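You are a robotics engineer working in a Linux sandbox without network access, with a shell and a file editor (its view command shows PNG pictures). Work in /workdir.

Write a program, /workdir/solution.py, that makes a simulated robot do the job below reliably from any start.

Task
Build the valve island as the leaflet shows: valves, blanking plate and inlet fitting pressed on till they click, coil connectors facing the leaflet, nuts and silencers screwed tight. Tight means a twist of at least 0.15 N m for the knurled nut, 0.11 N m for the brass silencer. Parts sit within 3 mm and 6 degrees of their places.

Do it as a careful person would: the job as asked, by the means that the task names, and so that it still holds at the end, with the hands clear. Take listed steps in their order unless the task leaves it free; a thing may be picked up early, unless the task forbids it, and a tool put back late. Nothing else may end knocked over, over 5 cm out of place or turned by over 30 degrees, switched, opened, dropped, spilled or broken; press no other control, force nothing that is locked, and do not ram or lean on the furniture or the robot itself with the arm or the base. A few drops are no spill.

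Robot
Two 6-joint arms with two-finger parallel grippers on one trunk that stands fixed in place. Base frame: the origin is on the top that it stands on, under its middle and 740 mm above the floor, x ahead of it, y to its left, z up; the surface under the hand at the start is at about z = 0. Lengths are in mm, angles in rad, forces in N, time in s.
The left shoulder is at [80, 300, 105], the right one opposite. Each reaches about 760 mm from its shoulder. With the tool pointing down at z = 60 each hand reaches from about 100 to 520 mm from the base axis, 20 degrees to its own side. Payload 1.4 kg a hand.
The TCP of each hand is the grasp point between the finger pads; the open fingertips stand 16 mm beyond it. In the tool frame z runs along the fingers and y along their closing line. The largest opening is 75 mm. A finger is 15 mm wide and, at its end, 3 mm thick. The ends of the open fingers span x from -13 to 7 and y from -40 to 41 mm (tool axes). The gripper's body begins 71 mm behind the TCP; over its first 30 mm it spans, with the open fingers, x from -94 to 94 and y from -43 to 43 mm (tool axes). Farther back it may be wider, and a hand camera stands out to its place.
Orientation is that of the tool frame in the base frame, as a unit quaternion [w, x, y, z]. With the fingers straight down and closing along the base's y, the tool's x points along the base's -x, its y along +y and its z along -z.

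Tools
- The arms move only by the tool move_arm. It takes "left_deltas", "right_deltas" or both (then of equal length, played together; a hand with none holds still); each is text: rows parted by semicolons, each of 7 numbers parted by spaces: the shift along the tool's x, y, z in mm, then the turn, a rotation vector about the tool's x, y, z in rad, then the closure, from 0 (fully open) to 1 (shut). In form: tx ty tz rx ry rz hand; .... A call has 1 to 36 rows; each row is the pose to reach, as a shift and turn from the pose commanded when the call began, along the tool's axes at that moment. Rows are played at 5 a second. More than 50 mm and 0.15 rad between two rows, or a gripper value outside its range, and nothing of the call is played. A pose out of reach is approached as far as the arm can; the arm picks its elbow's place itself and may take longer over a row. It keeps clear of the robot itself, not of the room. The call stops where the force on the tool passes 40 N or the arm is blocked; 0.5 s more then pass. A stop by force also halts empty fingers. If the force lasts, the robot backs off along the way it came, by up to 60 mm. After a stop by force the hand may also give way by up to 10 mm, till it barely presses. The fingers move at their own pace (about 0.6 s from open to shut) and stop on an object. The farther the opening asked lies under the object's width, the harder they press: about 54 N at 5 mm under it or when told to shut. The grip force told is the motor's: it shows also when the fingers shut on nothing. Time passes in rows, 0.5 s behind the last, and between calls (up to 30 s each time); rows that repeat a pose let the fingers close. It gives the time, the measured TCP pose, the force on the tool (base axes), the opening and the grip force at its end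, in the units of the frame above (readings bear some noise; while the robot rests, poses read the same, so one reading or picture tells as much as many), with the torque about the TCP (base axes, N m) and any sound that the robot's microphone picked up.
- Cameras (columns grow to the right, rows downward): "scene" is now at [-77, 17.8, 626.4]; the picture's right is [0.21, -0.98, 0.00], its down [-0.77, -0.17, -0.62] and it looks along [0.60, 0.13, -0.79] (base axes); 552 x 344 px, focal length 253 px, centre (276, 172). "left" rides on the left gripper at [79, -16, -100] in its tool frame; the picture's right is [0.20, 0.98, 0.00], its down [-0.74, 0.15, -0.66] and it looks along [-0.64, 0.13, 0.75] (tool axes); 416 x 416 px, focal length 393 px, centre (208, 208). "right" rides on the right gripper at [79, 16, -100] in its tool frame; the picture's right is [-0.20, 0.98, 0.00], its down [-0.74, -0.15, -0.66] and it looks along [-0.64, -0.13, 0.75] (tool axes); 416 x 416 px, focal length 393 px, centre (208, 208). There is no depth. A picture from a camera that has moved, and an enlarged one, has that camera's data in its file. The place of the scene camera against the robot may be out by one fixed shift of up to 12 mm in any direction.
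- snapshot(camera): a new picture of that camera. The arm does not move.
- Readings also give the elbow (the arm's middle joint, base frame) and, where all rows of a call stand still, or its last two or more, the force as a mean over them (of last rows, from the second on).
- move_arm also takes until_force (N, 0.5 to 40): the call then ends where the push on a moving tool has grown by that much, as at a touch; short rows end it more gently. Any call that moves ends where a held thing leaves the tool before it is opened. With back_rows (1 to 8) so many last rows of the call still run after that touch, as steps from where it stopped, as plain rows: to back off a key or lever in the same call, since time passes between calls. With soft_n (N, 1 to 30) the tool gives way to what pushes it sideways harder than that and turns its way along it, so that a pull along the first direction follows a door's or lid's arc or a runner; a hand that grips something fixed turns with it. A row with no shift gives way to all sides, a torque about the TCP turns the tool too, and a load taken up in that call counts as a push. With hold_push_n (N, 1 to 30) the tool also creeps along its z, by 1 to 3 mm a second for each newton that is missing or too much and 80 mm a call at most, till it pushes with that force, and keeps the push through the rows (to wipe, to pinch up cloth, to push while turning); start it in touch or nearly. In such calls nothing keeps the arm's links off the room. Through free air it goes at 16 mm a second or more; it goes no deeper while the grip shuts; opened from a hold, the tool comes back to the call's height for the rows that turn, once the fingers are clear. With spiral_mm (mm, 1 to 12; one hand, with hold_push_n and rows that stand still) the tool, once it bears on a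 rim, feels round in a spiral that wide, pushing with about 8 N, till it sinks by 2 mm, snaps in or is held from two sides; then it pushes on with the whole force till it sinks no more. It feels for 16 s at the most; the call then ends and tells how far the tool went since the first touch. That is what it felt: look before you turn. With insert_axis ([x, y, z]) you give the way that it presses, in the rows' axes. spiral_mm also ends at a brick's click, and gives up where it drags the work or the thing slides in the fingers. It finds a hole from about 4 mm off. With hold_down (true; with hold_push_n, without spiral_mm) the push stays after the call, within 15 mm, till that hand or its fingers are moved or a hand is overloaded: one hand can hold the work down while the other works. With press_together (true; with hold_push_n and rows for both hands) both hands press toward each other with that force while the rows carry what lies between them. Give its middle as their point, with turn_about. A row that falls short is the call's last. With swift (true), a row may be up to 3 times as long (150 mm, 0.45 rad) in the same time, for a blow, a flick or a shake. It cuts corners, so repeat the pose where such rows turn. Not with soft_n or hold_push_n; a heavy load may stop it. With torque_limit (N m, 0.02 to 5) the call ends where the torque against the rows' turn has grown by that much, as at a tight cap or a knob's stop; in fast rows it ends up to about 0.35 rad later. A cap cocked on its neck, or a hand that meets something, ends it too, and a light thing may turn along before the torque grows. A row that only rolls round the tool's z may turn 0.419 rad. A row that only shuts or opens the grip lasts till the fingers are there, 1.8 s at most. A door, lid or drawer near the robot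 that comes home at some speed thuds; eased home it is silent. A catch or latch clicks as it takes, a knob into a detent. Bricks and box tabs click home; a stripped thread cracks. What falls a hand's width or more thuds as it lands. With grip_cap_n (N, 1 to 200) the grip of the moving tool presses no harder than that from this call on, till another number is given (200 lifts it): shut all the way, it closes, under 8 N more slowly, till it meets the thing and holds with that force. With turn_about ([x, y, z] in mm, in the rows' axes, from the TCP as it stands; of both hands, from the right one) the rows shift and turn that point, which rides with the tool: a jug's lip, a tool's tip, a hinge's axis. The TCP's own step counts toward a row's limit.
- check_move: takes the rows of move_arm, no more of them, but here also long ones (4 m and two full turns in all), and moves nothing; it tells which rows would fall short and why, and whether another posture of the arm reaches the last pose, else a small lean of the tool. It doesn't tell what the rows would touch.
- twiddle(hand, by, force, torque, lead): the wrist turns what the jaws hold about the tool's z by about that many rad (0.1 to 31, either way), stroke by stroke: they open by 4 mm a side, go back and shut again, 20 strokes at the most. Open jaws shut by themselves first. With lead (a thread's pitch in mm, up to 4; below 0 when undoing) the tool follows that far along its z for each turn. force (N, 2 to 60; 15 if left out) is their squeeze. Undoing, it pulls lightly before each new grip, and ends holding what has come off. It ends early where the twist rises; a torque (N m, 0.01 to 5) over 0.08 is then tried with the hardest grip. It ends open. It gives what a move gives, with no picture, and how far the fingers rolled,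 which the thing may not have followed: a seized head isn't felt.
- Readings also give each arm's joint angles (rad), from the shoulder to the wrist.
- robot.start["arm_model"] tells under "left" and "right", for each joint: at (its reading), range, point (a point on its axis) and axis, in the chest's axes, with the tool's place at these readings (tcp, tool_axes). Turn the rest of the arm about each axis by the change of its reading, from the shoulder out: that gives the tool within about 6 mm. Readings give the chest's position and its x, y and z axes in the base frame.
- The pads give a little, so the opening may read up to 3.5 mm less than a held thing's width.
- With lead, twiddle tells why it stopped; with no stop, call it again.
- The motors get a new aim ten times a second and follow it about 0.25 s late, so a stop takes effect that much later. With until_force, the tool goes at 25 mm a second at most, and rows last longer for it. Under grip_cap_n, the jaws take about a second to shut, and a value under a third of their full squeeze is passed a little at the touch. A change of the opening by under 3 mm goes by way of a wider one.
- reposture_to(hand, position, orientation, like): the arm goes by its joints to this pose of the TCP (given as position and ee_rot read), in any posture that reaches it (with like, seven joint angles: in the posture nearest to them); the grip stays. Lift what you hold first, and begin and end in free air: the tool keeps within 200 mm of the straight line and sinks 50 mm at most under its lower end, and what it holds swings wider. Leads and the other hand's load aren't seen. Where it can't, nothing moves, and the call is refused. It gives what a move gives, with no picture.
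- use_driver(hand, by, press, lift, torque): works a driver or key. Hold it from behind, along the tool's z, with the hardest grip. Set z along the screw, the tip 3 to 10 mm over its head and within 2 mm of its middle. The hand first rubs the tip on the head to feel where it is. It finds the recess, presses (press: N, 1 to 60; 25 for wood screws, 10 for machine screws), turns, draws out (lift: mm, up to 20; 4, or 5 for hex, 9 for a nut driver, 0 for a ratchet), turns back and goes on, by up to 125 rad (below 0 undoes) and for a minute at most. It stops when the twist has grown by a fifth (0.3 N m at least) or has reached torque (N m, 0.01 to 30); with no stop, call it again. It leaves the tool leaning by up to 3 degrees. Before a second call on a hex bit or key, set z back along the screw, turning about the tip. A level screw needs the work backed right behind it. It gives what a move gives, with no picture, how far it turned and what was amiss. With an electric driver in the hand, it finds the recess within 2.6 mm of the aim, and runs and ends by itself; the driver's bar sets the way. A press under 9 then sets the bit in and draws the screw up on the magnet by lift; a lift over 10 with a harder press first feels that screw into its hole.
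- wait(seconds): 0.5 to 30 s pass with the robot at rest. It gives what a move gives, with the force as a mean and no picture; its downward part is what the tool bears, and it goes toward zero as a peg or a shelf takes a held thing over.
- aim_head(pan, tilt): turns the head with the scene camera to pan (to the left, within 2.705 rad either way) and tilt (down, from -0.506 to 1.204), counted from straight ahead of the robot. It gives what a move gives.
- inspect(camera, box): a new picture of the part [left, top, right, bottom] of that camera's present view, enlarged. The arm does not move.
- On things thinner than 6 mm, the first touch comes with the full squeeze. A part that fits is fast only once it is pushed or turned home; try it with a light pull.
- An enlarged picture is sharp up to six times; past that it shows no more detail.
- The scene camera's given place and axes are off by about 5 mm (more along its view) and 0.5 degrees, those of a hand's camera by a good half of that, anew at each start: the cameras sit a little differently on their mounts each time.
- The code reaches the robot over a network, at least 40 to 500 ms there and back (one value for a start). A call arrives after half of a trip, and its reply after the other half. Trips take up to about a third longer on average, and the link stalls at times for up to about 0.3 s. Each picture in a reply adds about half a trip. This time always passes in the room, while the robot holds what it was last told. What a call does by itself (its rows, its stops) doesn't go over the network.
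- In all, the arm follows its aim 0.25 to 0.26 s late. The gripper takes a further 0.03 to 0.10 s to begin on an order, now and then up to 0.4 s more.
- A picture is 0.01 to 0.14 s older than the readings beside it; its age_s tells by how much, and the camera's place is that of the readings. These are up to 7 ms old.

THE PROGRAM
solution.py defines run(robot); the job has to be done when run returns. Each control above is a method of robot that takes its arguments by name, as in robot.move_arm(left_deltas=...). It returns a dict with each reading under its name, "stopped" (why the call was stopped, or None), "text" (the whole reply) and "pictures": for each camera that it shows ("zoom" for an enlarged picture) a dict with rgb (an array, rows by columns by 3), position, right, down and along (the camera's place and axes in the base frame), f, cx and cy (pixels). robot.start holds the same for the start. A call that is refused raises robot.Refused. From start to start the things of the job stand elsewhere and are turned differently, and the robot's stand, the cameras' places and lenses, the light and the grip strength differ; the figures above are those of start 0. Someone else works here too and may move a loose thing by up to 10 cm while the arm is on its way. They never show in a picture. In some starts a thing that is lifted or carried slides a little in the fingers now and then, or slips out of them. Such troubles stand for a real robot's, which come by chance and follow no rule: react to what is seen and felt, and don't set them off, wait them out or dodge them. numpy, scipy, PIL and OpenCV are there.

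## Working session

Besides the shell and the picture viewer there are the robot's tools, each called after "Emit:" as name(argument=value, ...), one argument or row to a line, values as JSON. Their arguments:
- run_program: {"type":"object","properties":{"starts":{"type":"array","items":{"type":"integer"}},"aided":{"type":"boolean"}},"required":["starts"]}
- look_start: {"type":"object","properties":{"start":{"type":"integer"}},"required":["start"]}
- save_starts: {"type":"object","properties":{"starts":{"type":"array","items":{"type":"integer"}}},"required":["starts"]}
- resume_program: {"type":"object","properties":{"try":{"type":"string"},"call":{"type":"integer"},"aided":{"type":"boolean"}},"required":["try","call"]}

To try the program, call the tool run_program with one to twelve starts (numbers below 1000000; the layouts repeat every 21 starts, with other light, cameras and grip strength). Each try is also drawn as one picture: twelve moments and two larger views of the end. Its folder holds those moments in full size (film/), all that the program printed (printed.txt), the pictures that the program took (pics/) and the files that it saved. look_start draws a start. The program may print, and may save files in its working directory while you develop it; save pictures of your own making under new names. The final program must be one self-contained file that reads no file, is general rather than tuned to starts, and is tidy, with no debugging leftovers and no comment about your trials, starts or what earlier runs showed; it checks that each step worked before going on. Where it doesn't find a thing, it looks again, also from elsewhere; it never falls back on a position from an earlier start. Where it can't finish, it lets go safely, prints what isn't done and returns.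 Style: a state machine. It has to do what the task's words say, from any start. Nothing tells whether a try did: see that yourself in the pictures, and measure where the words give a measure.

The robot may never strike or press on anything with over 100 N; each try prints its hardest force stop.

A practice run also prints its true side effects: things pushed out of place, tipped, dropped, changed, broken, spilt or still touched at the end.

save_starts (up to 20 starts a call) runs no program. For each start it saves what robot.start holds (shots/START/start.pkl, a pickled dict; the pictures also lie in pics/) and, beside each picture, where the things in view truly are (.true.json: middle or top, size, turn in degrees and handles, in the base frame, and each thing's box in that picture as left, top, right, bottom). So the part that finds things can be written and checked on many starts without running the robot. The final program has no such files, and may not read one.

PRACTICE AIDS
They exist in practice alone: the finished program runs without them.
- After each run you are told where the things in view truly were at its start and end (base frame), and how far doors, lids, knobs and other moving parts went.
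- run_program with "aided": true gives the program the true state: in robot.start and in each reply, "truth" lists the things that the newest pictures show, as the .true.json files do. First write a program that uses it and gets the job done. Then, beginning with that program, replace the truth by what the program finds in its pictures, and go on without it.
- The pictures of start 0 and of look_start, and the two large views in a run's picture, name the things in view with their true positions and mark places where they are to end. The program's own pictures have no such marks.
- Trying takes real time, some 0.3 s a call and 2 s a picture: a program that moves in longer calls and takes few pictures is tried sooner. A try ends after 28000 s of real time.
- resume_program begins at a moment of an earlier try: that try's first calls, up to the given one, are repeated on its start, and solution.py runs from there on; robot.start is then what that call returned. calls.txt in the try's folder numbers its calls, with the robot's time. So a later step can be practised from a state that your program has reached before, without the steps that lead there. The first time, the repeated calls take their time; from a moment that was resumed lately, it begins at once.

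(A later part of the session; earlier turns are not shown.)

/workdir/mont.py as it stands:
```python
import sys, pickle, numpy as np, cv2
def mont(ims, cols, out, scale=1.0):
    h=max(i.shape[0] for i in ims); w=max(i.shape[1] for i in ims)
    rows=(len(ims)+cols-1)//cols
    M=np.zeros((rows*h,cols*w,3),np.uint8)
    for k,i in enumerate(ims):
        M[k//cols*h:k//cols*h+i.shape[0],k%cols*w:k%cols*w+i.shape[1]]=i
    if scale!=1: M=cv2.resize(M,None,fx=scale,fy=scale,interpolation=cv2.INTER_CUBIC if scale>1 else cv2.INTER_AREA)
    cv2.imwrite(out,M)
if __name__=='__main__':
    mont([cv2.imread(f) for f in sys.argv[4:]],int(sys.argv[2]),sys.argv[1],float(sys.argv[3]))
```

Emit:
run_program(
  starts=[12,14,6,2,5,13,9,0],
  aided=true,
)

```text
start 12: the program ran to its end; ended at 49 s after 50 calls; force stops 0; side effects: none; picture: runs/031_start12/film.png
truly, at the start (base frame, mm): solenoid coil middle [189.0, 86.0, 14.0], turned -86.0 degrees; solenoid coil middle [243.0, 239.0, 14.0], turned 96.0 degrees; solenoid coil middle [351.0, 70.0, 14.0], turned -71.0 degrees; solenoid coil middle [365.0, -156.0, 14.0], turned 155.0 degrees; blue valve middle [379.0, 493.0, 33.0], turned 15.0 degrees; knurled nut middle [120.0, -30.0, 8.0], turned -1.0 degrees; red valve middle [332.0, 321.0, 33.0], turned -131.0 degrees; knurled nut middle [479.0, 166.0, 8.0], turned -68.0 degrees; green valve middle [651.0, 332.0, 33.0], turned -19.0 degrees; knurled nut middle [155.0, -70.0, 8.0], turned 25.0 degrees; yellow valve middle [780.0, 536.0, 33.0], turned 60.0 degrees; knurled nut middle [252.0, 28.0, 8.0], turned -178.0 degrees; brass silencer middle [699.0, 397.0, 22.0], turned -70.0 degrees; brass silencer middle [303.0, -30.0, 22.0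], turned -172.0 degrees; blue inlet fitting middle [472.0, 387.0, 20.0], turned 91.0 degrees; blanking plate middle [538.0, 460.0, 8.0], turned 92.0 degrees
truly, at the end (base frame, mm): solenoid coil middle [351.0, 70.0, 14.0], turned -71.0 degrees; solenoid coil middle [365.0, -156.0, 14.0], turned 155.0 degrees; knurled nut middle [120.0, -30.0, 8.0], turned -1.0 degrees; knurled nut middle [155.0, -70.0, 8.0], turned 25.0 degrees; knurled nut middle [252.0, 28.0, 8.0], turned -178.0 degrees; leaflet middle [703.0, 36.0, 133.0], turned -131.0 degrees

start 14: the program ran to its end; ended at 232 s after 173 calls; force stops 0; side effects: none; picture: runs/031_start14/film.png
truly, at the start (base frame, mm): solenoid coil middle [102.0, 121.0, 14.0], turned 149.0 degrees; solenoid coil middle [181.0, 257.0, 14.0], turned 87.0 degrees; solenoid coil middle [259.0, 78.0, 14.0], turned -53.0 degrees; solenoid coil middle [165.0, 32.0, 14.0], turned -101.0 degrees; knurled nut middle [230.0, 362.0, 8.0], turned -171.0 degrees; red valve middle [663.0, 429.0, 33.0], turned 153.0 degrees; knurled nut middle [255.0, -97.0, 8.0], turned 95.0 degrees; green valve middle [686.0, 281.0, 33.0], turned 18.0 degrees; knurled nut middle [296.0, 377.0, 8.0], turned 163.0 degrees; knurled nut middle [307.0, 174.0, 8.0], turned 54.0 degrees; brass silencer middle [335.0, 357.0, 9.0], turned 43.0 degrees; brass silencer middle [331.0, 50.0, 22.0], turned 124.0 degrees; blue inlet fitting middle [425.0, 180.0, 20.0], turned 30.0 degrees; blanking plate middle [760.0, 584.0, 8.0], turned 17.0 degrees; leaflet middle [543.0, 33.0, 133.0], turned -144.0 degrees
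truly, at the end (base frame, mm): solenoid coil middle [102.0, 121.0, 14.0], turned 149.0 degrees; solenoid coil middle [259.0, 78.0, 14.0], turned -53.0 degrees; solenoid coil middle [165.0, 32.0, 14.0], turned -101.0 degrees; knurled nut middle [255.0, -97.0, 8.0], turned 95.0 degrees; knurled nut middle [307.0, 174.0, 8.0], turned 54.0 degrees; brass silencer middle [331.0, 50.0, 22.0], turned 124.0 degrees; blue inlet fitting middle [263.0, 206.0, 46.0], turned 92.0 degrees; leaflet middle [543.0, 33.0, 133.0], turned -144.0 degrees

start 6: the program ran to its end; ended at 722 s after 504 calls; force stops 0; side effects: none; picture: runs/031_start6/film.png
truly, at the start (base frame, mm): solenoid coil middle [69.0, -83.0, 14.0], turned 122.0 degrees; solenoid coil middle [142.0, 270.0, 14.0], turned 179.0 degrees; solenoid coil middle [378.0, 174.0, 14.0], turned -83.0 degrees; solenoid coil middle [111.0, 23.0, 14.0], turned -155.0 degrees; blue valve middle [312.0, 624.0, 33.0], turned 37.0 degrees; knurled nut middle [484.0, -42.0, 8.0], turned 42.0 degrees; red valve middle [53.0, 493.0, 33.0], turned -28.0 degrees; green valve middle [217.0, 684.0, 33.0], turned -125.0 degrees; knurled nut middle [415.0, -29.0, 8.0], turned 21.0 degrees; yellow valve middle [319.0, 756.0, 33.0], turned -56.0 degrees; knurled nut middle [199.0, 262.0, 8.0], turned -92.0 degrees; brass silencer middle [441.0, 285.0, 22.0], turned 176.0 degrees; blue inlet fitting middle [196.0, 183.0, 9.0], turned 140.0 degrees; blanking plate middle [416.0, 717.0, 8.0], turned 136.0 degrees; leaflet middle [589.0, 395.0, 133.0], turned -93.0 degrees
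truly, at the end (base frame, mm): solenoid coil middle [142.0, 270.0, 14.0], turned 179.0 degrees; solenoid coil middle [378.0, 174.0, 14.0], turned -83.0 degrees; blue valve middle [312.0, 624.0, 33.0], turned 37.0 degrees; knurled nut middle [484.0, -42.0, 8.0], turned 42.0 degrees; red valve middle [53.0, 493.0, 33.0], turned -28.0 degrees; knurled nut middle [209.0, 555.0, 8.0], turned -94.0 degrees; green valve middle [217.0, 684.0, 33.0], turned -125.0 degrees; knurled nut middle [415.0, -29.0, 8.0], turned 21.0 degrees; yellow valve middle [319.0, 756.0, 33.0], turned -56.0 degrees; knurled nut middle [199.0, 262.0, 8.0], turned -92.0 degrees; brass silencer middle [447.0, 476.0, 22.0], turned -124.0 degrees; brass silencer middle [441.0, 285.0, 22.0], turned 176.0 degrees; blue inlet fitting middle [290.0, 182.0, 46.0], turned -125.0 degrees

start 2: the program ran to its end; ended at 315 s after 185 calls; force stops 0; side effects: none; picture: runs/031_start2/film.png
truly, at the start (base frame, mm): solenoid coil middle [497.0, -218.0, 14.0], turned 74.0 degrees; solenoid coil middle [454.0, -338.0, 14.0], turned -53.0 degrees; solenoid coil middle [580.0, -369.0, 14.0], turned 90.0 degrees; solenoid coil middle [551.0, -157.0, 14.0], turned -170.0 degrees; blue valve middle [326.0, 214.0, 33.0], turned -71.0 degrees; red valve middle [199.0, -127.0, 33.0], turned 70.0 degrees; knurled nut middle [274.0, -280.0, 8.0], turned 128.0 degrees; green valve middle [249.0, 123.0, 33.0], turned 152.0 degrees; yellow valve middle [175.0, 8.0, 33.0], turned 123.0 degrees; knurled nut middle [556.0, -502.0, 8.0], turned 42.0 degrees; brass silencer middle [208.0, -209.0, 22.0], turned -41.0 degrees; brass silencer middle [391.0, -81.0, 22.0], turned -156.0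 degrees; blue inlet fitting middle [496.0, -71.0, 20.0], turned 44.0 degrees; blanking plate middle [179.0, 193.0, 8.0], turned 130.0 degrees; leaflet middle [601.0, 73.0, 133.0], turned -42.0 degrees
truly, at the end (base frame, mm): solenoid coil middle [522.0, -175.0, 12.0], turned -178.0 degrees; solenoid coil middle [552.0, -157.0, 14.0], turned -166.0 degrees; blue valve middle [326.0, 214.0, 33.0], turned -71.0 degrees; knurled nut middle [274.0, -280.0, 8.0], turned 128.0 degrees; brass silencer middle [208.0, -209.0, 22.0], turned -41.0 degrees; brass silencer middle [391.0, -81.0, 22.0], turned -156.0 degrees; blue inlet fitting middle [496.0, -71.0, 20.0], turned 44.0 degrees; leaflet middle [601.0, 73.0, 133.0], turned -42.0 degrees

start 5: the program ran to its end; ended at 463 s after 304 calls; force stops 0; side effects: none; picture: runs/031_start5/film.png
truly, at the start (base frame, mm): solenoid coil middle [726.0, -427.0, 14.0], turned 108.0 degrees; solenoid coil middle [784.0, -383.0, 14.0], turned 77.0 degrees; solenoid coil middle [416.0, -126.0, 14.0], turned 58.0 degrees; solenoid coil middle [549.0, -457.0, 14.0], turned 89.0 degrees; blue valve middle [333.0, 43.0, 33.0], turned 20.0 degrees; knurled nut middle [346.0, -46.0, 8.0], turned -172.0 degrees; red valve middle [314.0, -340.0, 33.0], turned 70.0 degrees; knurled nut middle [691.0, -339.0, 8.0], turned 100.0 degrees; green valve middle [394.0, 178.0, 33.0], turned -72.0 degrees; knurled nut middle [584.0, -120.0, 8.0], turned 24.0 degrees; yellow valve middle [226.0, -121.0, 33.0], turned -52.0 degrees; knurled nut middle [485.0, -196.0, 8.0], turned -99.0 degrees; brass silencer middle [258.0, -258.0, 22.0], turned -91.0 degrees; brass silencer middle [419.0, -390.0,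 22.0], turned 53.0 degrees; blue inlet fitting middle [400.0, -313.0, 20.0], turned 174.0 degrees; blanking plate middle [132.0, 114.0, 8.0], turned -15.0 degrees
truly, at the end (base frame, mm): solenoid coil middle [726.0, -427.0, 14.0], turned 108.0 degrees; solenoid coil middle [784.0, -383.0, 14.0], turned 77.0 degrees; solenoid coil middle [355.0, -120.0, 82.0], turned -48.0 degrees; solenoid coil middle [549.0, -457.0, 14.0], turned 89.0 degrees; blue valve middle [337.0, -137.0, 74.0], turned -46.0 degrees; knurled nut middle [341.0, 45.0, 8.0], turned -136.0 degrees; red valve middle [314.0, -340.0, 33.0], turned 70.0 degrees; green valve middle [394.0, 178.0, 33.0], turned -72.0 degrees; knurled nut middle [584.0, -120.0, 8.0], turned 24.0 degrees; yellow valve middle [226.0, -121.0, 33.0], turned -52.0 degrees; knurled nut middle [351.0, -123.0, 105.0], turned -81.0 degrees; brass silencer middle [258.0, -258.0, 22.0], turned -91.0 degrees; brass silencer middle [419.0, -390.0, 22.0], turned 53.0 degrees; blanking plate middle [401.0, -203.0, 48.0], turned -45.0 degrees
The valve island is built.

start 13: the program ran to its end; ended at 402 s after 235 calls; force stops 0; side effects: none; picture: runs/031_start13/film.png
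truly, at the start (base frame, mm): solenoid coil middle [498.0, -264.0, 14.0], turned -61.0 degrees; solenoid coil middle [397.0, -351.0, 14.0], turned -119.0 degrees; solenoid coil middle [597.0, -327.0, 14.0], turned -74.0 degrees; solenoid coil middle [689.0, -364.0, 14.0], turned 125.0 degrees; blue valve middle [23.0, 116.0, 33.0], turned 179.0 degrees; knurled nut middle [261.0, 59.0, 8.0], turned -132.0 degrees; red valve middle [237.0, -343.0, 33.0], turned 112.0 degrees; green valve middle [333.0, -115.0, 33.0], turned -124.0 degrees; yellow valve middle [229.0, 135.0, 33.0], turned -105.0 degrees; knurled nut middle [222.0, -252.0, 8.0], turned 104.0 degrees; brass silencer middle [310.0, 98.0, 22.0], turned 18.0 degrees; brass silencer middle [425.0, -66.0, 22.0], turned -41.0 degrees; blue inlet fitting middle [278.0, -226.0, 20.0], turned -179.0 degrees; blanking plate middle [105.0, -13.0, 8.0], turned 116.0 degrees; leaflet middle [562.0, 44.0, 133.0], turned -42.0 degrees
truly, at the end (base frame, mm): solenoid coil middle [498.0, -264.0, 14.0], turned -61.0 degrees; solenoid coil middle [397.0, -351.0, 14.0], turned -119.0 degrees; solenoid coil middle [597.0, -327.0, 14.0], turned -74.0 degrees; solenoid coil middle [689.0, -364.0, 14.0], turned 125.0 degrees; blue valve middle [23.0, 116.0, 33.0], turned 179.0 degrees; red valve middle [237.0, -343.0, 33.0], turned 112.0 degrees; knurled nut middle [650.0, -505.0, 8.0], turned 58.0 degrees; green valve middle [333.0, -115.0, 33.0], turned -124.0 degrees; knurled nut middle [344.0, -424.0, 8.0], turned -85.0 degrees; brass silencer middle [310.0, 98.0, 22.0], turned 18.0 degrees; brass silencer middle [425.0, -66.0, 22.0], turned -41.0 degrees; blue inlet fitting middle [430.0, -303.0, 46.0], turned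 -76.0 degrees; blanking plate middle [330.0, -203.0, 48.0], turned -45.0 degrees; leaflet middle [562.0, 44.0, 133.0], turned -42.0 degrees

start 9: the program ran to its end; ended at 166 s after 146 calls; force stops 0; side effects: none; picture: runs/031_start9/film.png
truly, at the start (base frame, mm): solenoid coil middle [507.0, -288.0, 14.0], turned 174.0 degrees; solenoid coil middle [291.0, -321.0, 14.0], turned 86.0 degrees; solenoid coil middle [393.0, -375.0, 14.0], turned -85.0 degrees; blue valve middle [45.0, -81.0, 33.0], turned -39.0 degrees; red valve middle [320.0, -119.0, 33.0], turned -136.0 degrees; knurled nut middle [674.0, -212.0, 8.0], turned 144.0 degrees; green valve middle [211.0, -291.0, 33.0], turned -153.0 degrees; knurled nut middle [410.0, -170.0, 8.0], turned 129.0 degrees; yellow valve middle [-46.0, 107.0, 33.0], turned 176.0 degrees; knurled nut middle [567.0, -470.0, 8.0], turned -68.0 degrees; brass silencer middle [386.0, -17.0, 22.0], turned -32.0 degrees; brass silencer middle [149.0, -94.0, 22.0], turned -2.0 degrees; blue inlet fitting middle [272.0, 30.0, 20.0], turned -138.0 degrees; blanking plate middle [290.0, 183.0, 8.0], turned 138.0 degrees; leaflet middle [563.0, 23.0, 133.0], turned -48.0 degrees
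truly, at the end (base frame, mm): solenoid coil middle [507.0, -288.0, 14.0], turned 174.0 degrees; solenoid coil middle [291.0, -321.0, 14.0], turned 86.0 degrees; solenoid coil middle [393.0, -375.0, 14.0], turned -85.0 degrees; red valve middle [320.0, -119.0, 33.0], turned -136.0 degrees; knurled nut middle [674.0, -212.0, 8.0], turned 144.0 degrees; green valve middle [211.0, -291.0, 33.0], turned -153.0 degrees; knurled nut middle [410.0, -170.0, 8.0], turned 129.0 degrees; brass silencer middle [386.0, -17.0, 22.0], turned -32.0 degrees; blue inlet fitting middle [430.0, -303.0, 46.0], turned -43.0 degrees; blanking plate middle [290.0, 183.0, 8.0], turned 138.0 degrees; leaflet middle [563.0, 23.0, 133.0], turned -48.0 degrees

start 0: the program ran to its end; ended at 211 s after 134 calls; force stops 1, the hardest at 40 N; side effects: none; picture: runs/031_start0/film.png
truly, at the start (base frame, mm): solenoid coil middle [423.0, -174.0, 14.0], turned -135.0 degrees; solenoid coil middle [172.0, -4.0, 14.0], turned 114.0 degrees; solenoid coil middle [249.0, 15.0, 14.0], turned -122.0 degrees; solenoid coil middle [272.0, 268.0, 14.0], turned -67.0 degrees; blue valve middle [457.0, 496.0, 33.0], turned 158.0 degrees; knurled nut middle [232.0, 322.0, 8.0], turned 46.0 degrees; red valve middle [610.0, 320.0, 33.0], turned -50.0 degrees; knurled nut middle [309.0, 208.0, 8.0], turned 35.0 degrees; green valve middle [540.0, 251.0, 33.0], turned -62.0 degrees; knurled nut middle [515.0, 138.0, 8.0], turned -131.0 degrees; yellow valve middle [763.0, 345.0, 33.0], turned -39.0 degrees; knurled nut middle [474.0, -92.0, 8.0], turned 6.0 degrees; brass silencer middle [598.0, 156.0, 22.0], turned -117.0 degrees; brass silencer middle [231.0, 128.0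, 22.0], turned 132.0 degrees; blue inlet fitting middle [419.0, 104.0, 20.0], turned 62.0 degrees; blanking plate middle [710.0, 627.0, 8.0], turned -162.0 degrees
truly, at the end (base frame, mm): solenoid coil middle [423.0, -174.0, 14.0], turned -135.0 degrees; solenoid coil middle [272.0, 268.0, 14.0], turned -67.0 degrees; blue valve middle [457.0, 496.0, 33.0], turned 158.0 degrees; knurled nut middle [232.0, 322.0, 8.0], turned 46.0 degrees; red valve middle [610.0, 320.0, 33.0], turned -50.0 degrees; knurled nut middle [309.0, 208.0, 8.0], turned 35.0 degrees; green valve middle [540.0, 251.0, 33.0], turned -62.0 degrees; knurled nut middle [515.0, 138.0, 8.0], turned -131.0 degrees; yellow valve middle [763.0, 345.0, 33.0], turned -39.0 degrees; knurled nut middle [474.0, -92.0, 8.0], turned 6.0 degrees; brass silencer middle [598.0, 156.0, 22.0], turned -117.0 degrees; blue inlet fitting middle [334.0, 136.0, 46.0], turned 154.0 degrees; blanking plate middle [711.0, 628.0, 8.0], turned -162.0 degrees
```

```bash
cd /workdir; for s in 12 14 6 2 5 13 9 0; do echo "--- $s"; grep -B1 -h "TROUBLE\|Error" runs/031_start$s/log.txt | grep -v "^--" | cut -c1-150; done; bash lg 031_start5 40
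```

```text
--- 12
  !42 left hand out of reach, approached as far as the arm can: row 7 (row 7: joint 4 at its end (1 is at the shoulder); short by 12.0 mm and 0.035 ra
TROUBLE the left arm fell short
  !46 left hand out of reach, approached as far as the arm can: row 9 (row 9: joint 4 at its end (1 is at the shoulder); short by 38.0 mm and 0.087 ra
TROUBLE the left arm fell short
  !50 left hand out of reach, approached as far as the arm can: row 9 (row 9: joint 4 at its end (1 is at the shoulder); short by 37.0 mm and 0.087 ra
TROUBLE the left arm fell short
--- 14
   #117 move_arm 5 t 154.80 F (1.00 0.50 -0.50) M (0.04 0.03 0.04) w 7.30 0.10 (267.10 206.90 94.50)
TROUBLE the fitting does not click
   #145 move_arm 5 t 193.30 F (0.00 0.20 0.40) M (-0.02 0.02 0.03) w 7.30 0.00 (266.70 208.20 94.20)
TROUBLE the fitting does not click
   #173 move_arm 5 t 232.10 F (1.20 0.30 -1.00) M (-0.01 0.02 0.02) w 7.30 0.10 (267.10 207.50 94.10)
TROUBLE the fitting does not click
--- 6
   #310 move_arm 9 t 451.70 F (0.50 0.40 0.30) M (-0.01 0.02 -0.03) w 34.80 0.10 (382.80 465.70 121.10)
TROUBLE no plate is to be found
examine plate ()
TROUBLE the plate is not where it was
examine plate ()
TROUBLE the plate is not where it was
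--- 2
examine nut ()
TROUBLE the nut is not where it was
  !179 stopped in row 8 (right hand): the held thing left the tool; the commanded pose is now the measured one
TROUBLE the right arm was stopped: stopped in row 8 (right hand): the held thing left the tool; the commanded pose is now the measured one
  !185 right hand out of reach, approached as far as the arm can: row 1 (row 1: joint 4 at its end (1 is at the shoulder); short by 8.0 mm and 0.035 r
TROUBLE the right arm fell short
--- 5
locate 0.00 [-7.2 12.4 8.4 -0.0 -0.0 -0.0]
TROUBLE the nut is not where it was
examine nut ((0.54 [-5.4 92.8 -0.1 0.0 0.0 -0.6]))
TROUBLE the nut is not where it was
--- 13
  !58 right hand out of reach, approached as far as the arm can: row 3 (row 3: the arm would meet the robot's body; short by 5.0 mm and 0.0 rad)
TROUBLE the right arm fell short
  !229 right hand out of reach, approached as far as the arm can: row 1 (row 1: the arm would meet the robot's body; short by 14.0 mm and 0.035 rad)
TROUBLE the right arm fell short
  !235 right hand out of reach, approached as far as the arm can: row 3 (row 3: the arm would meet the other arm; short by 7.0 mm and 0.017 rad)
TROUBLE the right arm fell short
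--- 9
   #111 move_arm 5 t 123.20 F (0.70 0.20 -0.40) M (0.00 -0.02 0.02) w 7.40 0.00 (428.40 -303.20 97.90)
TROUBLE the fitting does not click
   #129 move_arm 5 t 145.30 F (-1.20 0.90 -1.60) M (0.01 -0.06 0.00) w 7.40 0.10 (427.20 -302.50 95.00)
TROUBLE the fitting does not click
   #146 move_arm 5 t 166.10 F (0.50 -0.60 -0.50) M (-0.02 0.03 0.01) w 7.40 0.10 (427.90 -302.20 97.80)
TROUBLE the fitting does not click
--- 0
examine plate ()
TROUBLE the plate is not where it was
  !128 stopped in row 4 (left hand): the force on the tool passed its limit at 40 N (the readings are from after the stop); the commanded pose is now 
TROUBLE the left arm was stopped: stopped in row 4 (left hand): the force on the tool passed its limit at 40 N (the readings are from after the stop);
  !134 left hand out of reach, approached as far as the arm can: row 1 (row 1: the arm is stretched; short by 8.0 mm and 0.017 rad)
TROUBLE the left arm fell short
== 52 t58 CHOOSE 
== 52 t58 EXAMINE fitting
examine fitting ((0.45 [2.3 1.1 -0.1 0.0 -0.0 0.5]))
== 54 t63 CHOOSE fitting
== 54 t63 FETCH fitting
fetch right fitting tilt 9.99 width 17.50 35.50 8.40 True
locate 0.84 [-2.4 1.3 -0.2 -0.2 -0.0 -5.2]
locate 0.86 [0.0 0.8 -0.0 -0.1 -0.1 -0.1]
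at grip [-0.1 0.0 -0.6 -0.0 0.4 0.2]
load 0.81 [-0.4 0.1 -0.1 -0.2 0.3 -0.6] 16.70
== 66 t79 INSERT fitting
sight 0.91 409 [-0.6 1.2 -0.1 0.3 -0.1 -0.1]
load 0.81 [0.1 0.1 -0.0 0.1 0.0 -1.0] 16.70
island 0.91 419 [0.2 -1.3 -0.1 -0.2 0.1 0.1]
settled True [-0.2 0.1 -0.5 -0.0 0.6 -0.1]
load 0.78 [0.0 0.0 -0.0 0.0 0.0 -0.4] 16.60
island 0.95 410 [0.4 -1.5 -0.2 -0.2 0.0 0.0]
settled True [0.1 0.3 0.9 -0.0 0.6 0.0]
dipped 6.48 [-0.6 -0.0 6.5 -0.1 1.1 0.0]
== 79 t96 SEAT fitting
  !80 heard: snap
down [-0.9 -0.5 0.1 0.5 0.7 176.0] heard: snap
pushed [-0.9 -0.2 0.1 0.4 0.8 176.0] heard: snap
== 83 t103 VERIFY fitting
island 0.92 409 [0.3 -1.5 0.1 -0.2 0.1 -0.0]
seated 0.87 [-0.0 0.0 0.2 0.4 -0.3 -4.0]
== 85 t103 CHOOSE fitting
== 85 t103 EXAMINE plate
examine plate ((0.66 [3.3 2.3 0.2 -0.0 0.0 -0.6]))
== 87 t109 CHOOSE plate
== 87 t109 FETCH plate
fetch right plate tilt -9.99 width 26 44 9.00 True
locate 0.86 [-1.8 -3.8 6.2 0.6 -0.3 0.5]
at grip [0.9 0.5 1.0 0.1 0.0 -0.2]
load 0.79 [0.3 0.3 -0.3 -0.6 -0.1 0.0] 25.40
== 98 t124 INSERT plate
sight 0.96 482 [0.5 -0.6 0.4 -0.2 0.1 0.0]
load 0.82 [0.3 0.1 -0.4 -0.2 0.2 0.0] 25.40
island 0.96 487 [-0.2 0.7 -0.3 0.2 -0.1 -0.0]
settled True [-0.1 0.1 0.3 -0.2 0.7 0.1]
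load 0.80 [-0.0 -0.1 0.1 0.3 0.0 -0.0] 25.40
island 0.97 490 [-0.1 0.2 0.3 0.1 -0.1 -0.1]
settled True [0.3 0.2 1.3 -0.4 0.5 0.2]
dipped 5.93 [-0.7 -0.4 1.3 -0.7 1.2 0.0]
== 112 t141 SEAT plate
  !113 heard: snap
down [-0.7 -0.7 0.6 -0.2 0.2 0.0] heard: snap
pushed [-0.8 -0.5 0.6 -0.4 0.2 0.1] heard: snap
== 116 t148 VERIFY plate
island 0.96 461 [-0.2 0.4 0.4 0.1 -0.2 -0.1]
seated 0.87 [-0.1 -0.0 0.4 -0.1 0.3 0.2]
== 118 t148 CHOOSE plate
== 118 t148 EXAMINE blue valve
examine blue ((0.67 [3.5 8.2 0.6 -0.1 0.5 0.4]))
== 120 t152 CHOOSE blue valve
== 120 t152 FETCH blue valve
fetch right blue tilt -0.10 width 26 44 9.00 True
locate 0.91 [-3.3 0.5 2.6 0.8 -0.6 -0.2]
locate 0.85 [-0.1 -1.0 -0.2 -0.1 -0.3 -0.1]
at grip [0.3 0.4 -0.9 0.1 0.1 0.1]
load 0.80 [-0.2 0.2 -0.5 -0.4 -0.1 0.1] 25.60
== 137 t175 INSERT blue valve
sight 0.95 442 [0.7 -0.2 -0.6 -0.2 0.0 0.2]
load 0.82 [0.3 0.2 -0.0 -0.2 0.2 -0.1] 25.60
island 0.95 456 [-0.7 -0.0 0.3 0.1 -0.0 -0.2]
settled True [0.1 0.2 -0.8 -0.3 0.4 0.1]
load 0.82 [0.0 0.1 -0.1 -0.0 -0.0 -0.1] 25.60
island 0.94 448 [-0.6 1.3 0.1 0.2 -0.1 -0.0]
settled True [0.1 0.2 1.0 -0.3 0.6 -0.0]
dipped 5.83 [-0.9 -0.3 1.5 -0.6 1.1 -0.0]
== 154 t195 SEAT blue valve
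  !155 heard: snap
down [-0.4 -0.3 0.8 0.1 0.1 -0.0] heard: snap
pushed [-0.5 -0.4 0.9 0.2 0.2 -0.0] heard: snap
== 158 t202 VERIFY blue valve
island 0.93 409 [-0.1 1.1 0.5 0.1 -0.0 0.0]
seated 0.87 [0.2 -0.1 0.1 -0.1 -0.3 -0.2]
== 160 t202 CHOOSE blue valve
== 160 t202 EXAMINE coil on the blue valve
examine coil ((0.36 [3.6 4.6 -0.2 -0.0 0.0 -0.2]))
== 162 t205 CHOOSE coil on the blue valve
== 162 t205 FETCH coil on the blue valve
fetch right coil tilt 0.03 width 24 32 4.00 False
locate 0.76 [-1.5 -1.2 -1.1 -1.7 -0.2 -0.4]
at grip [0.0 0.3 1.0 -0.0 0.1 -0.1]
load 0.69 [1.3 -0.4 -0.4 0.4 -0.2 1.0] 23.40
== 178 t228 SET_DOWN coil on the blue valve
load 0.68 [-0.8 -0.0 1.6 0.9 -2.7 0.1] 23.30
set down [0.5 -0.6 0.5 -0.5 -0.1 -0.0]
== 186 t242 EXAMINE coil on the blue valve
examine coil ((0.73 [0.2 1.7 -0.2 0.6 0.0 0.5]))
== 188 t246 CHOOSE coil on the blue valve
== 188 t246 FETCH coil on the blue valve
fetch right coil tilt -9.99 width 24 42 9.00 True
locate 0.91 [-2.0 0.8 0.5 0.1 -0.1 0.2]
locate 0.78 [0.7 -0.6 0.4 0.2 -0.1 -0.8]
at grip [0.2 -0.5 -0.5 -0.4 0.3 0.1]
load 0.76 [0.2 -0.3 -0.6 0.7 -0.3 0.2] 23.40
== 199 t261 INSERT coil on the blue valve
sight 0.98 300 [-1.0 -0.1 -0.2 -0.1 0.0 0.3]
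load 0.87 [0.4 0.2 -0.5 -0.2 0.4 -0.3] 23.30
island 0.98 307 [0.3 -0.0 -0.0 0.1 0.0 -0.2]
settled True [0.0 0.2 0.2 -0.4 0.6 -0.0]
load 0.81 [-0.0 -0.0 0.1 -0.0 0.0 0.0] 23.30
island 0.98 331 [0.2 0.8 0.1 -0.0 0.0 -0.1]
settled True [0.1 -0.1 0.8 -0.0 0.1 -0.2]
dipped 8.87 [0.4 -0.2 29.3 -0.7 1.0 -0.2]
== 211 t277 SEAT coil on the blue valve
down [-0.1 -0.0 0.1 -0.3 0.4 -0.2] 
pushed [-0.3 0.1 0.1 -0.3 0.4 -0.1] 
== 216 t287 VERIFY coil on the blue valve
island 0.96 396 [-0.2 1.5 0.2 0.1 0.0 -0.0]
seated 0.89 [0.2 -0.2 -0.0 0.6 -0.4 0.1]
== 218 t287 CHOOSE coil on the blue valve
== 218 t287 EXAMINE nut on the coil on the blue valve
examine nut ((0.70 [-1.2 -0.6 0.2 0.0 -0.0 1.2]))
== 220 t290 CHOOSE nut on the coil on the blue valve
== 220 t290 FETCH nut on the coil on the blue valve
fetch right nut tilt -10.02 width 22 40 8.12 True
locate 0.00 [-7.2 12.4 8.4 -0.0 -0.0 -0.0]
TROUBLE the nut is not where it was
== 224 t296 RECOVER nut on the coil on the blue valve
== 226 t300 CHOOSE nut on the coil on the blue valve
== 226 t300 EXAMINE nut on the coil on the blue valve
examine nut ((0.54 [-5.4 92.8 -0.1 0.0 0.0 -0.6]))
TROUBLE the nut is not where it was
== 228 t302 RECOVER nut on the coil on the blue valve
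== 230 t305 CHOOSE nut on the coil on the blue valve
== 230 t305 EXAMINE nut on the coil on the blue valve
examine nut ((0.49 [3.1 5.3 -0.0 -0.0 0.0 -0.2]))
== 232 t308 CHOOSE nut on the coil on the blue valve
== 232 t308 FETCH nut on the coil on the blue valve
fetch right nut tilt -9.99 width 22 40 9.00 True
locate 0.89 [-0.7 -1.9 0.1 -0.0 -0.2 -2.0]
at grip [-0.0 0.1 0.2 -0.2 0.1 -0.1]
load 0.79 [-0.6 -0.0 0.2 0.0 -1.3 -0.2] 21.70
== 244 t325 INSERT nut on the coil on the blue valve
sight 0.89 273 [-0.6 -1.1 -0.2 -0.3 -0.2 -0.1]
load 0.95 [1.2 0.1 -1.2 0.0 0.8 -0.0] 21.70
island 0.91 271 [0.2 1.5 -0.3 0.2 0.1 0.1]
settled True [0.2 -0.3 -0.2 -0.2 0.1 -0.1]
load 0.93 [0.1 0.0 -0.1 -0.1 0.1 -0.1] 21.70
island 0.92 245 [0.2 0.5 -0.4 0.2 0.2 -0.1]
settled True [-0.2 -0.4 1.6 -0.4 0.1 -0.2]
  !255 heard: pop
dipped 1.79 [-0.7 -0.4 8.2 -0.7 0.2 0.0]
== 255 t338 SEAT nut on the coil on the blue valve
first stroke 180.00 9.02
== 260 t347 VERIFY nut on the coil on the blue valve
island 0.88 540 [0.3 1.4 0.1 0.1 -0.2 0.0]
seated 0.49 [0.5 0.0 6.1 0.8 5.4 4.7]
== 262 t347 SCREW nut on the coil on the blue valve
strokes 210.00 0.00
stroke 0.06 22.00 [-0.8 0.6 -0.7 -0.0 0.1 1.1]
stroke 0.04 21.90 [-0.3 -0.3 0.7 -0.2 -0.3 0.9]
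stroke 0.08 22.00 [-0.1 1.1 0.4 0.3 -0.1 0.8]
stroke 0.02 21.70 [0.0 0.2 0.5 -0.0 -0.3 0.9]
stroke 0.02 21.60 [-0.3 1.4 0.1 0.2 -0.2 0.8]
stroke 0.07 21.60 [-0.6 -0.6 1.0 0.0 -0.2 0.9]
stroke 0.07 21.70 [-0.1 0.7 0.2 0.0 -0.0 1.1]
stroke 0.05 22.00 [0.2 0.7 0.3 0.1 -0.3 1.1]
stroke 0.08 22.00 [0.2 0.8 0.4 0.2 -0.2 1.1]
stroke 0.38 21.60 [-0.2 -3.7 -0.3 -0.7 -0.4 2.6]
stroke 0.30 21.70 [0.6 -0.7 0.2 -0.1 -0.6 -177.5]
== 301 t455 VERIFY nut on the coil on the blue valve
island 0.84 262 [0.5 0.2 0.7 -0.6 0.5 0.1]
seated 0.81 [0.7 -0.0 1.5 -0.3 2.4 1.7]
== 303 t455 CHOOSE nut on the coil on the blue valve
== 303 t455 FINISH nut on the coil on the blue valve
```

```bash
cd /workdir; for s in 14 9 0; do echo "--- $s"; bash lg 031_start$s 40 75 | grep -v "^island\|^load\|CHOOSE"; done
```

```text
--- 14
== 43 t46 CALIBRATE 
finger fit 0.41
fingers [-3.9 -0.6 3.1 -0.0 0.0 -0.0]
finger fit 0.23
fingers [-3.9 -0.6 3.1 -0.0 0.0 -0.0]
finger fit 0.42
fingers [-2.4 0.4 3.5 0.0 0.0 -0.0]
sight 0.97 428 [3.2 10.2 7.9 2.1 2.8 -2.6]
sight 0.99 385 [-6.2 -1.8 1.4 -0.2 0.6 0.2]
sight 0.96 619 [0.1 4.5 0.2 0.1 -0.0 0.2]
sight 0.96 626 [4.2 -1.2 1.2 -0.0 -0.5 -0.3]
errors [0.2 -0.4 -0.5 0.4 -0.4 2.7] [-0.6 2.5 5.3] [-0.2 -0.4 0.3 0.2 0.6]
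== 58 t68 EXAMINE fitting
examine fitting ((0.44 [-0.1 -2.7 -0.0 0.0 -0.0 -0.3]))
== 60 t75 FETCH fitting
fetch left fitting tilt 0.00 width 17.50 35.50 9.00 True
locate 0.85 [-2.9 -6.6 1.0 -0.3 -0.2 -29.6]
locate 0.82 [0.7 1.0 -0.1 -0.2 -0.0 0.3]
at grip [-0.6 -0.5 0.7 0.1 0.2 -0.3]
== 73 t93 INSERT fitting
sight 0.98 453 [-1.4 0.9 0.1 0.1 -0.1 -0.0]
settled True [0.5 -0.2 0.6 0.1 -0.3 0.0]
settled True [0.4 -0.1 1.9 0.1 -0.3 0.0]
dipped 5.70 [-0.4 0.3 7.3 0.5 0.6 -0.0]
== 84 t107 SEAT fitting
down [-0.2 0.9 1.0 0.7 -0.2 166.3] 
pushed [-0.2 0.9 0.4 0.7 -0.2 166.2] 
== 92 t120 VERIFY fitting
seated 0.83 [0.0 0.4 0.2 -0.5 -0.3 -13.4]
== 94 t120 PRESS fitting
  !95 heard: snap
pressed [-0.3 0.7 7.1] 
TROUBLE the fitting does not click
== 117 t154 RECOVER fitting
== 119 t157 VERIFY fitting
sight 0.97 488 [-0.6 -0.6 0.3 0.1 -0.1 -0.3]
seated 0.84 [-0.1 -0.0 0.5 -0.3 -0.4 -13.2]
== 123 t159 PRESS fitting
pressed [-0.8 0.5 7.4] 
TROUBLE the fitting does not click
== 145 t193 RECOVER fitting
== 147 t196 VERIFY fitting
sight 0.96 489 [-0.7 -0.3 0.2 0.0 0.1 -0.2]
seated 0.85 [-0.1 -0.0 0.5 -0.3 -0.4 -13.2]
== 151 t198 PRESS fitting
pressed [-0.4 -0.0 7.4] 
TROUBLE the fitting does not click
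== 173 t232 RECOVER fitting
stopped by hook
--- 9
== 47 t39 CALIBRATE 
finger fit 0.50
fingers [0.8 -2.9 -1.5 0.0 0.0 -0.0]
finger fit 0.60
fingers [1.5 -2.3 -1.3 0.0 0.0 -0.0]
sight 0.96 484 [-1.2 -2.3 0.4 -2.3 0.7 6.0]
sight 0.99 308 [-4.8 -2.4 2.0 0.7 0.2 -0.1]
sight 0.93 440 [1.7 -1.6 -0.0 0.4 -0.1 0.1]
sight 0.97 560 [-1.1 1.7 0.1 -0.0 -0.3 0.1]
errors [0.6 0.5 -0.2 -2.4 0.6 -5.2] [-5.2 3.3 -1.9] [-0.0 -0.5 -0.0 0.0 0.3]
== 59 t58 EXAMINE fitting
examine fitting ((0.42 [-3.7 4.8 0.0 0.1 0.0 0.6]))
== 61 t63 FETCH fitting
fetch right fitting tilt 0.00 width 17.50 35.50 9.00 True
locate 0.83 [-2.0 1.2 2.1 0.8 0.2 -17.7]
locate 0.84 [0.2 0.2 -0.2 0.1 -0.0 0.1]
at grip [-0.6 -0.2 -0.7 0.2 0.4 -0.1]
== 74 t79 INSERT fitting
sight 0.96 442 [-1.4 2.1 0.3 0.3 -0.2 -0.0]
settled True [0.3 -0.0 0.3 -0.1 0.4 0.1]
settled True [0.4 0.4 1.4 0.0 0.2 0.0]
dipped 1.86 [-0.5 0.5 11.1 0.1 0.1 -0.0]
dipped 1.97
settled True [0.1 -0.3 -0.5 0.2 0.0 0.0]
dipped 5.63 [-0.5 1.0 7.3 0.3 0.5 -0.0]
== 91 t98 SEAT fitting
  !92 heard: snap
down [-0.4 1.2 -1.6 0.6 0.4 111.8] heard: snap
  !93 heard: pop
pushed [-0.4 0.9 -1.7 0.6 0.5 111.8] heard: snapheard: pop
== 95 t104 VERIFY fitting
seated 0.80 [-0.1 0.2 0.2 0.3 -0.3 2.5]
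== 97 t104 PRESS fitting
  !98 heard: snap
pressed [-0.7 0.4 1.9] 
TROUBLE the fitting does not click
== 111 t123 RECOVER fitting
== 113 t126 VERIFY fitting
sight 0.99 268 [-0.1 0.8 0.3 0.3 0.2 0.1]
seated 0.85 [-0.0 -0.1 0.7 0.0 -0.5 2.2]
== 117 t128 PRESS fitting
pressed [-0.5 0.6 1.7] 
TROUBLE the fitting does not click
== 129 t145 RECOVER fitting
== 131 t148 VERIFY fitting
sight 0.99 273 [0.0 0.8 0.3 0.2 0.2 0.2]
seated 0.84 [-0.0 -0.1 0.7 0.0 -0.5 2.3]
== 135 t150 PRESS fitting
pressed [-0.5 1.1 1.9] 
TROUBLE the fitting does not click
== 146 t166 RECOVER fitting
stopped by hook
--- 0
== 45 t54 EXAMINE fitting
examine fitting ((0.38 [1.0 -1.2 -0.0 -0.0 0.0 0.5]))
== 47 t60 FETCH fitting
fetch left fitting tilt 0.00 width 17.50 35.50 9.00 True
locate 0.80 [-0.8 0.8 0.4 -0.4 0.1 0.5]
locate 0.84 [-0.5 -0.3 0.0 -0.0 -0.1 -0.2]
at grip [-0.1 0.2 -0.6 0.1 0.0 -0.1]
== 61 t79 INSERT fitting
sight 0.92 467 [-0.7 -1.0 0.6 0.6 0.4 -0.1]
settled True [0.1 -0.0 1.7 0.4 0.3 -0.0]
settled True [0.0 0.4 -0.3 0.1 -0.0 0.2]
dipped 5.29 [-0.2 -0.2 7.7 -0.2 0.4 -0.0]
== 79 t101 SEAT fitting
down [-0.7 -1.2 1.6 0.4 -1.3 -133.4] 
  !83 heard: snap
pushed [-0.6 -1.0 0.6 0.2 -1.3 -133.7] heard: snap
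== 86 t113 VERIFY fitting
seated 0.84 [-0.3 -0.2 0.5 0.4 -0.0 -11.4]
== 88 t113 EXAMINE plate
examine plate ((0.43 [1.9 6.2 -0.1 0.1 0.1 -1.1]))
== 90 t119 SLIDE plate
locate 0.63 [-6.5 0.8 4.6 1.2 -0.9 -0.4]
touch [3.9 2.9 -3.5]
slid [-103.3 -61.3 -19.1] [-103.9 -60.0 0.0]
== 110 t159 EXAMINE plate
examine plate ()
TROUBLE the plate is not where it was
== 112 t164 RECOVER plate
== 114 t167 SEARCH plate
== 119 t174 EXAMINE plate
examine plate ((0.37 [2.7 13.1 0.0 0.1 0.1 -0.4]))
== 121 t182 SLIDE plate
locate 0.83 [-7.0 -4.2 5.5 1.4 -0.8 1.5]
  !128 stopped in row 4 (left hand): the force on the tool passed its limit at 40 N (the readings are from after the stop); the commanded pose is now the measured one
TROUBLE the left arm was stopped: stopped in row 4 (left hand): the force on the tool passed its limit at 40 N (the readings are from after the stop); the commanded pose 
== 128 t195 RECOVER plate
== 130 t199 EXAMINE plate
examine plate ((0.48 [8.4 -0.1 -5.5 -1.4 0.8 -1.5]))
== 132 t204 SLIDE plate
  !134 left hand out of reach, approached as far as the arm can: row 1 (row 1: the arm is stretched; short by 8.0 mm and 0.017 rad)
TROUBLE the left arm fell short
== 134 t210 RECOVER plate
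stopped by hook
```

```bash
cd /workdir; sed -n '/^== 84 /,/^== 117 /p' runs/031_start14/log.txt | cut -c1-140; sed -n '/^== 91 /,/^== 111 /p' runs/031_start9/log.txt | cut -c1-140; python3 mont.py tmp/a.png 6 0.7 runs/031_start14/o*finger* runs/031_start9/o*finger* runs/031_start5/o*finger*
```

```text
== 84 t107 SEAT fitting
   #85 move_arm 5 t 109.30 F (0.20 0.50 1.90) M (0.01 -0.03 -0.02) w 18.70 50.40 (263.40 205.60 56.80)
down [-0.2 0.9 1.0 0.7 -0.2 166.3] 
   #86 move_arm 4 t 110.80 F (-0.60 0.10 1.70) M (0.03 -0.02 0.00) w 18.70 49.90 (263.20 205.90 56.80)
   #87 move_arm 4 t 112.30 F (0.80 -1.00 3.10) M (-0.04 0.00 0.00) w 18.70 50.00 (263.10 205.90 56.70)
   #88 move_arm 4 t 113.80 F (0.40 -1.00 3.60) M (0.00 0.00 0.02) w 18.70 50.10 (263.10 206.20 56.30)
   #89 move_arm 4 t 115.30 F (0.70 0.60 8.50) M (-0.15 -0.06 -0.01) w 18.70 50.20 (263.10 205.40 55.80)
   #90 move_arm 4 t 116.90 F (0.20 0.80 2.20) M (-0.07 0.01 0.00) w 18.70 49.50 (263.40 205.60 56.20)
pushed [-0.2 0.9 0.4 0.7 -0.2 166.2] 
   #91 move_arm 3 t 118.40 F (-0.70 -0.60 -0.40) M (0.04 -0.01 0.00) w 37.70 0.00 (264.20 206.70 56.60)
   #92 move_arm 6 t 120.30 F (0.10 -1.00 -1.10) M (-0.04 -0.02 -0.01) w 37.70 0.00 (265.50 206.20 81.60)
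== 92 t120 VERIFY fitting
island 0.97 422 [-0.2 -0.1 -0.2 -0.0 0.1 0.1]
seated 0.83 [0.0 0.4 0.2 -0.5 -0.3 -13.4]
== 94 t120 PRESS fitting
   #95 move_arm 1 t 122.50 F (0.00 0.10 0.30) M (-0.01 0.03 -0.02) w 7.30 0.00 (265.30 204.50 82.80)
  !95 heard: snap
   #96 move_arm 5 t 124.20 F (-0.90 0.00 -0.10) M (0.00 0.03 0.02) w 7.30 0.20 (268.10 206.10 100.10)
   #97 move_arm 5 t 125.90 F (-1.30 0.70 0.20) M (-0.02 0.01 -0.02) w 7.30 0.10 (266.00 206.90 85.00)
island 0.98 450 [0.1 -2.3 -0.5 -0.1 0.1 -0.1]
   #99 move_arm 4 t 127.70 F (-1.30 1.30 3.30) M (-0.02 -0.03 -0.01) w 7.40 0.20 (266.50 206.80 81.60)
   #100 move_arm 4 t 129.20 F (-0.90 0.40 2.90) M (-0.02 -0.02 -0.03) w 7.30 0.00 (266.60 207.00 81.60)
   #101 move_arm 4 t 130.70 F (-0.50 -0.30 3.80) M (-0.04 -0.01 -0.01) w 7.30 0.00 (266.50 207.00 81.70)
   #102 move_arm 4 t 132.20 F (-0.80 0.30 1.80) M (-0.03 0.00 0.00) w 7.30 0.00 (266.60 207.10 81.70)
   #103 move_arm 4 t 133.70 F (-0.40 0.50 2.80) M (-0.01 0.00 0.02) w 7.30 0.20 (266.50 207.10 81.60)
   #104 move_arm 4 t 135.20 F (-0.60 -0.20 3.50) M (-0.01 -0.03 0.00) w 7.30 0.00 (266.70 207.30 81.90)
   #105 move_arm 4 t 136.70 F (-0.80 1.30 3.90) M (-0.04 0.00 0.02) w 7.30 0.00 (266.50 206.80 81.80)
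   #106 move_arm 4 t 138.20 F (-0.30 -0.90 4.20) M (-0.03 -0.03 -0.02) w 7.30 0.00 (266.70 207.70 81.70)
   #107 move_arm 4 t 139.70 F (-0.90 0.70 3.40) M (-0.04 -0.03 -0.02) w 7.30 0.10 (266.70 207.60 81.70)
   #108 move_arm 4 t 141.20 F (0.30 -0.50 4.20) M (-0.02 -0.01 0.01) w 7.30 0.00 (266.60 206.90 81.80)
   #109 move_arm 4 t 142.70 F (-1.10 0.50 1.80) M (-0.01 -0.02 -0.05) w 7.30 0.00 (266.20 206.90 81.80)
   #110 move_arm 4 t 144.20 F (-0.90 1.50 4.50) M (-0.03 0.01 -0.05) w 7.30 0.00 (266.30 206.80 81.80)
   #111 move_arm 3 t 145.60 F (-0.60 0.20 5.50) M (-0.01 -0.04 -0.04) w 7.30 0.10 (266.30 207.10 81.60)
   #112 move_arm 4 t 147.10 F (0.30 0.00 4.30) M (-0.03 -0.01 -0.01) w 7.30 0.00 (266.20 206.90 81.70)
   #113 move_arm 4 t 148.60 F (1.50 -0.50 8.80) M (-0.03 0.05 0.00) w 7.30 0.10 (266.10 206.70 81.50)
   #114 move_arm 4 t 150.10 F (1.80 -0.80 10.80) M (-0.03 -0.03 0.01) w 7.30 0.10 (265.80 206.50 81.10)
   #115 move_arm 4 t 151.60 F (1.90 -1.40 17.40) M (-0.02 0.01 0.00) w 7.30 0.10 (265.70 206.50 80.70)
   #116 move_arm 4 t 153.10 F (0.80 -0.50 4.60) M (-0.01 -0.01 0.01) w 7.30 0.00 (266.60 207.20 81.80)
pressed [-0.3 0.7 7.1] 
   #117 move_arm 5 t 154.80 F (1.00 0.50 -0.50) M (0.04 0.03 0.04) w 7.30 0.10 (267.10 206.90 94.50)
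TROUBLE the fitting does not click
== 117 t154 RECOVER fitting
== 91 t98 SEAT fitting
   #92 move_arm 5 t 99.80 F (0.20 0.20 1.20) M (0.06 -0.02 0.15) w 16.80 51.00 (428.00 -312.90 57.80)
  !92 heard: snap
down [-0.4 1.2 -1.6 0.6 0.4 111.8] heard: snap
   #93 move_arm 4 t 101.20 F (0.40 0.10 0.00) M (0.04 0.05 -0.02) w 16.80 50.00 (428.00 -313.10 57.70)
  !93 heard: pop
pushed [-0.4 0.9 -1.7 0.6 0.5 111.8] heard: snapheard: pop
   #94 move_arm 3 t 102.60 F (0.10 0.60 -0.10) M (0.03 0.00 -0.01) w 29.80 0.00 (427.90 -313.30 57.70)
   #95 move_arm 6 t 104.40 F (0.40 -0.30 -0.80) M (0.03 0.00 0.00) w 29.80 0.10 (427.10 -312.70 79.80)
== 95 t104 VERIFY fitting
island 0.98 434 [0.8 -1.8 -0.4 -0.2 0.1 0.0]
seated 0.80 [-0.1 0.2 0.2 0.3 -0.3 2.5]
== 97 t104 PRESS fitting
   #98 move_arm 1 t 105.70 F (0.30 -0.40 0.20) M (0.01 0.00 -0.02) w 7.40 0.10 (430.50 -312.90 80.80)
  !98 heard: snap
   #99 move_arm 10 t 108.30 F (-1.20 0.30 -0.40) M (0.04 0.04 0.03) w 7.40 0.00 (428.40 -302.60 107.70)
   #100 move_arm 5 t 109.90 F (1.70 -0.30 1.60) M (-0.01 0.04 0.04) w 7.40 0.20 (429.00 -302.70 92.20)
island 0.99 359 [0.4 -2.0 -0.7 -0.1 -0.1 0.0]
   #102 move_arm 4 t 111.50 F (-0.40 0.40 0.40) M (-0.05 0.00 -0.04) w 7.40 0.00 (431.10 -302.80 85.20)
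   #103 move_arm 2 t 112.50 F (1.30 0.20 0.90) M (0.00 -0.01 0.01) w 7.40 0.10 (428.20 -303.30 84.00)
   #104 move_arm 2 t 113.50 F (0.20 -0.30 -0.50) M (0.00 -0.04 -0.01) w 7.40 0.10 (428.70 -303.10 83.90)
   #105 move_arm 3 t 114.70 F (-1.80 0.80 1.90) M (-0.02 -0.04 0.01) w 7.40 0.10 (428.50 -302.80 81.80)
   #106 move_arm 4 t 116.00 F (0.20 0.10 2.90) M (-0.01 -0.03 -0.01) w 7.40 0.40 (428.30 -302.50 81.70)
   #107 move_arm 4 t 117.40 F (-0.90 0.00 6.60) M (-0.01 -0.07 -0.04) w 7.70 0.40 (428.10 -302.30 81.50)
   #108 move_arm 4 t 118.80 F (2.80 -0.70 10.80) M (-0.05 -0.05 -0.03) w 7.70 0.00 (428.10 -302.20 81.00)
   #109 move_arm 4 t 120.20 F (0.10 0.90 16.60) M (-0.06 -0.17 0.03) w 7.70 0.10 (428.00 -302.10 80.50)
   #110 move_arm 4 t 121.60 F (-0.30 0.00 2.00) M (0.00 -0.05 -0.01) w 7.40 0.00 (428.40 -302.90 82.20)
pressed [-0.7 0.4 1.9] 
   #111 move_arm 5 t 123.20 F (0.70 0.20 -0.40) M (0.00 -0.02 0.02) w 7.40 0.00 (428.40 -303.20 97.90)
TROUBLE the fitting does not click
== 111 t123 RECOVER fitting
```

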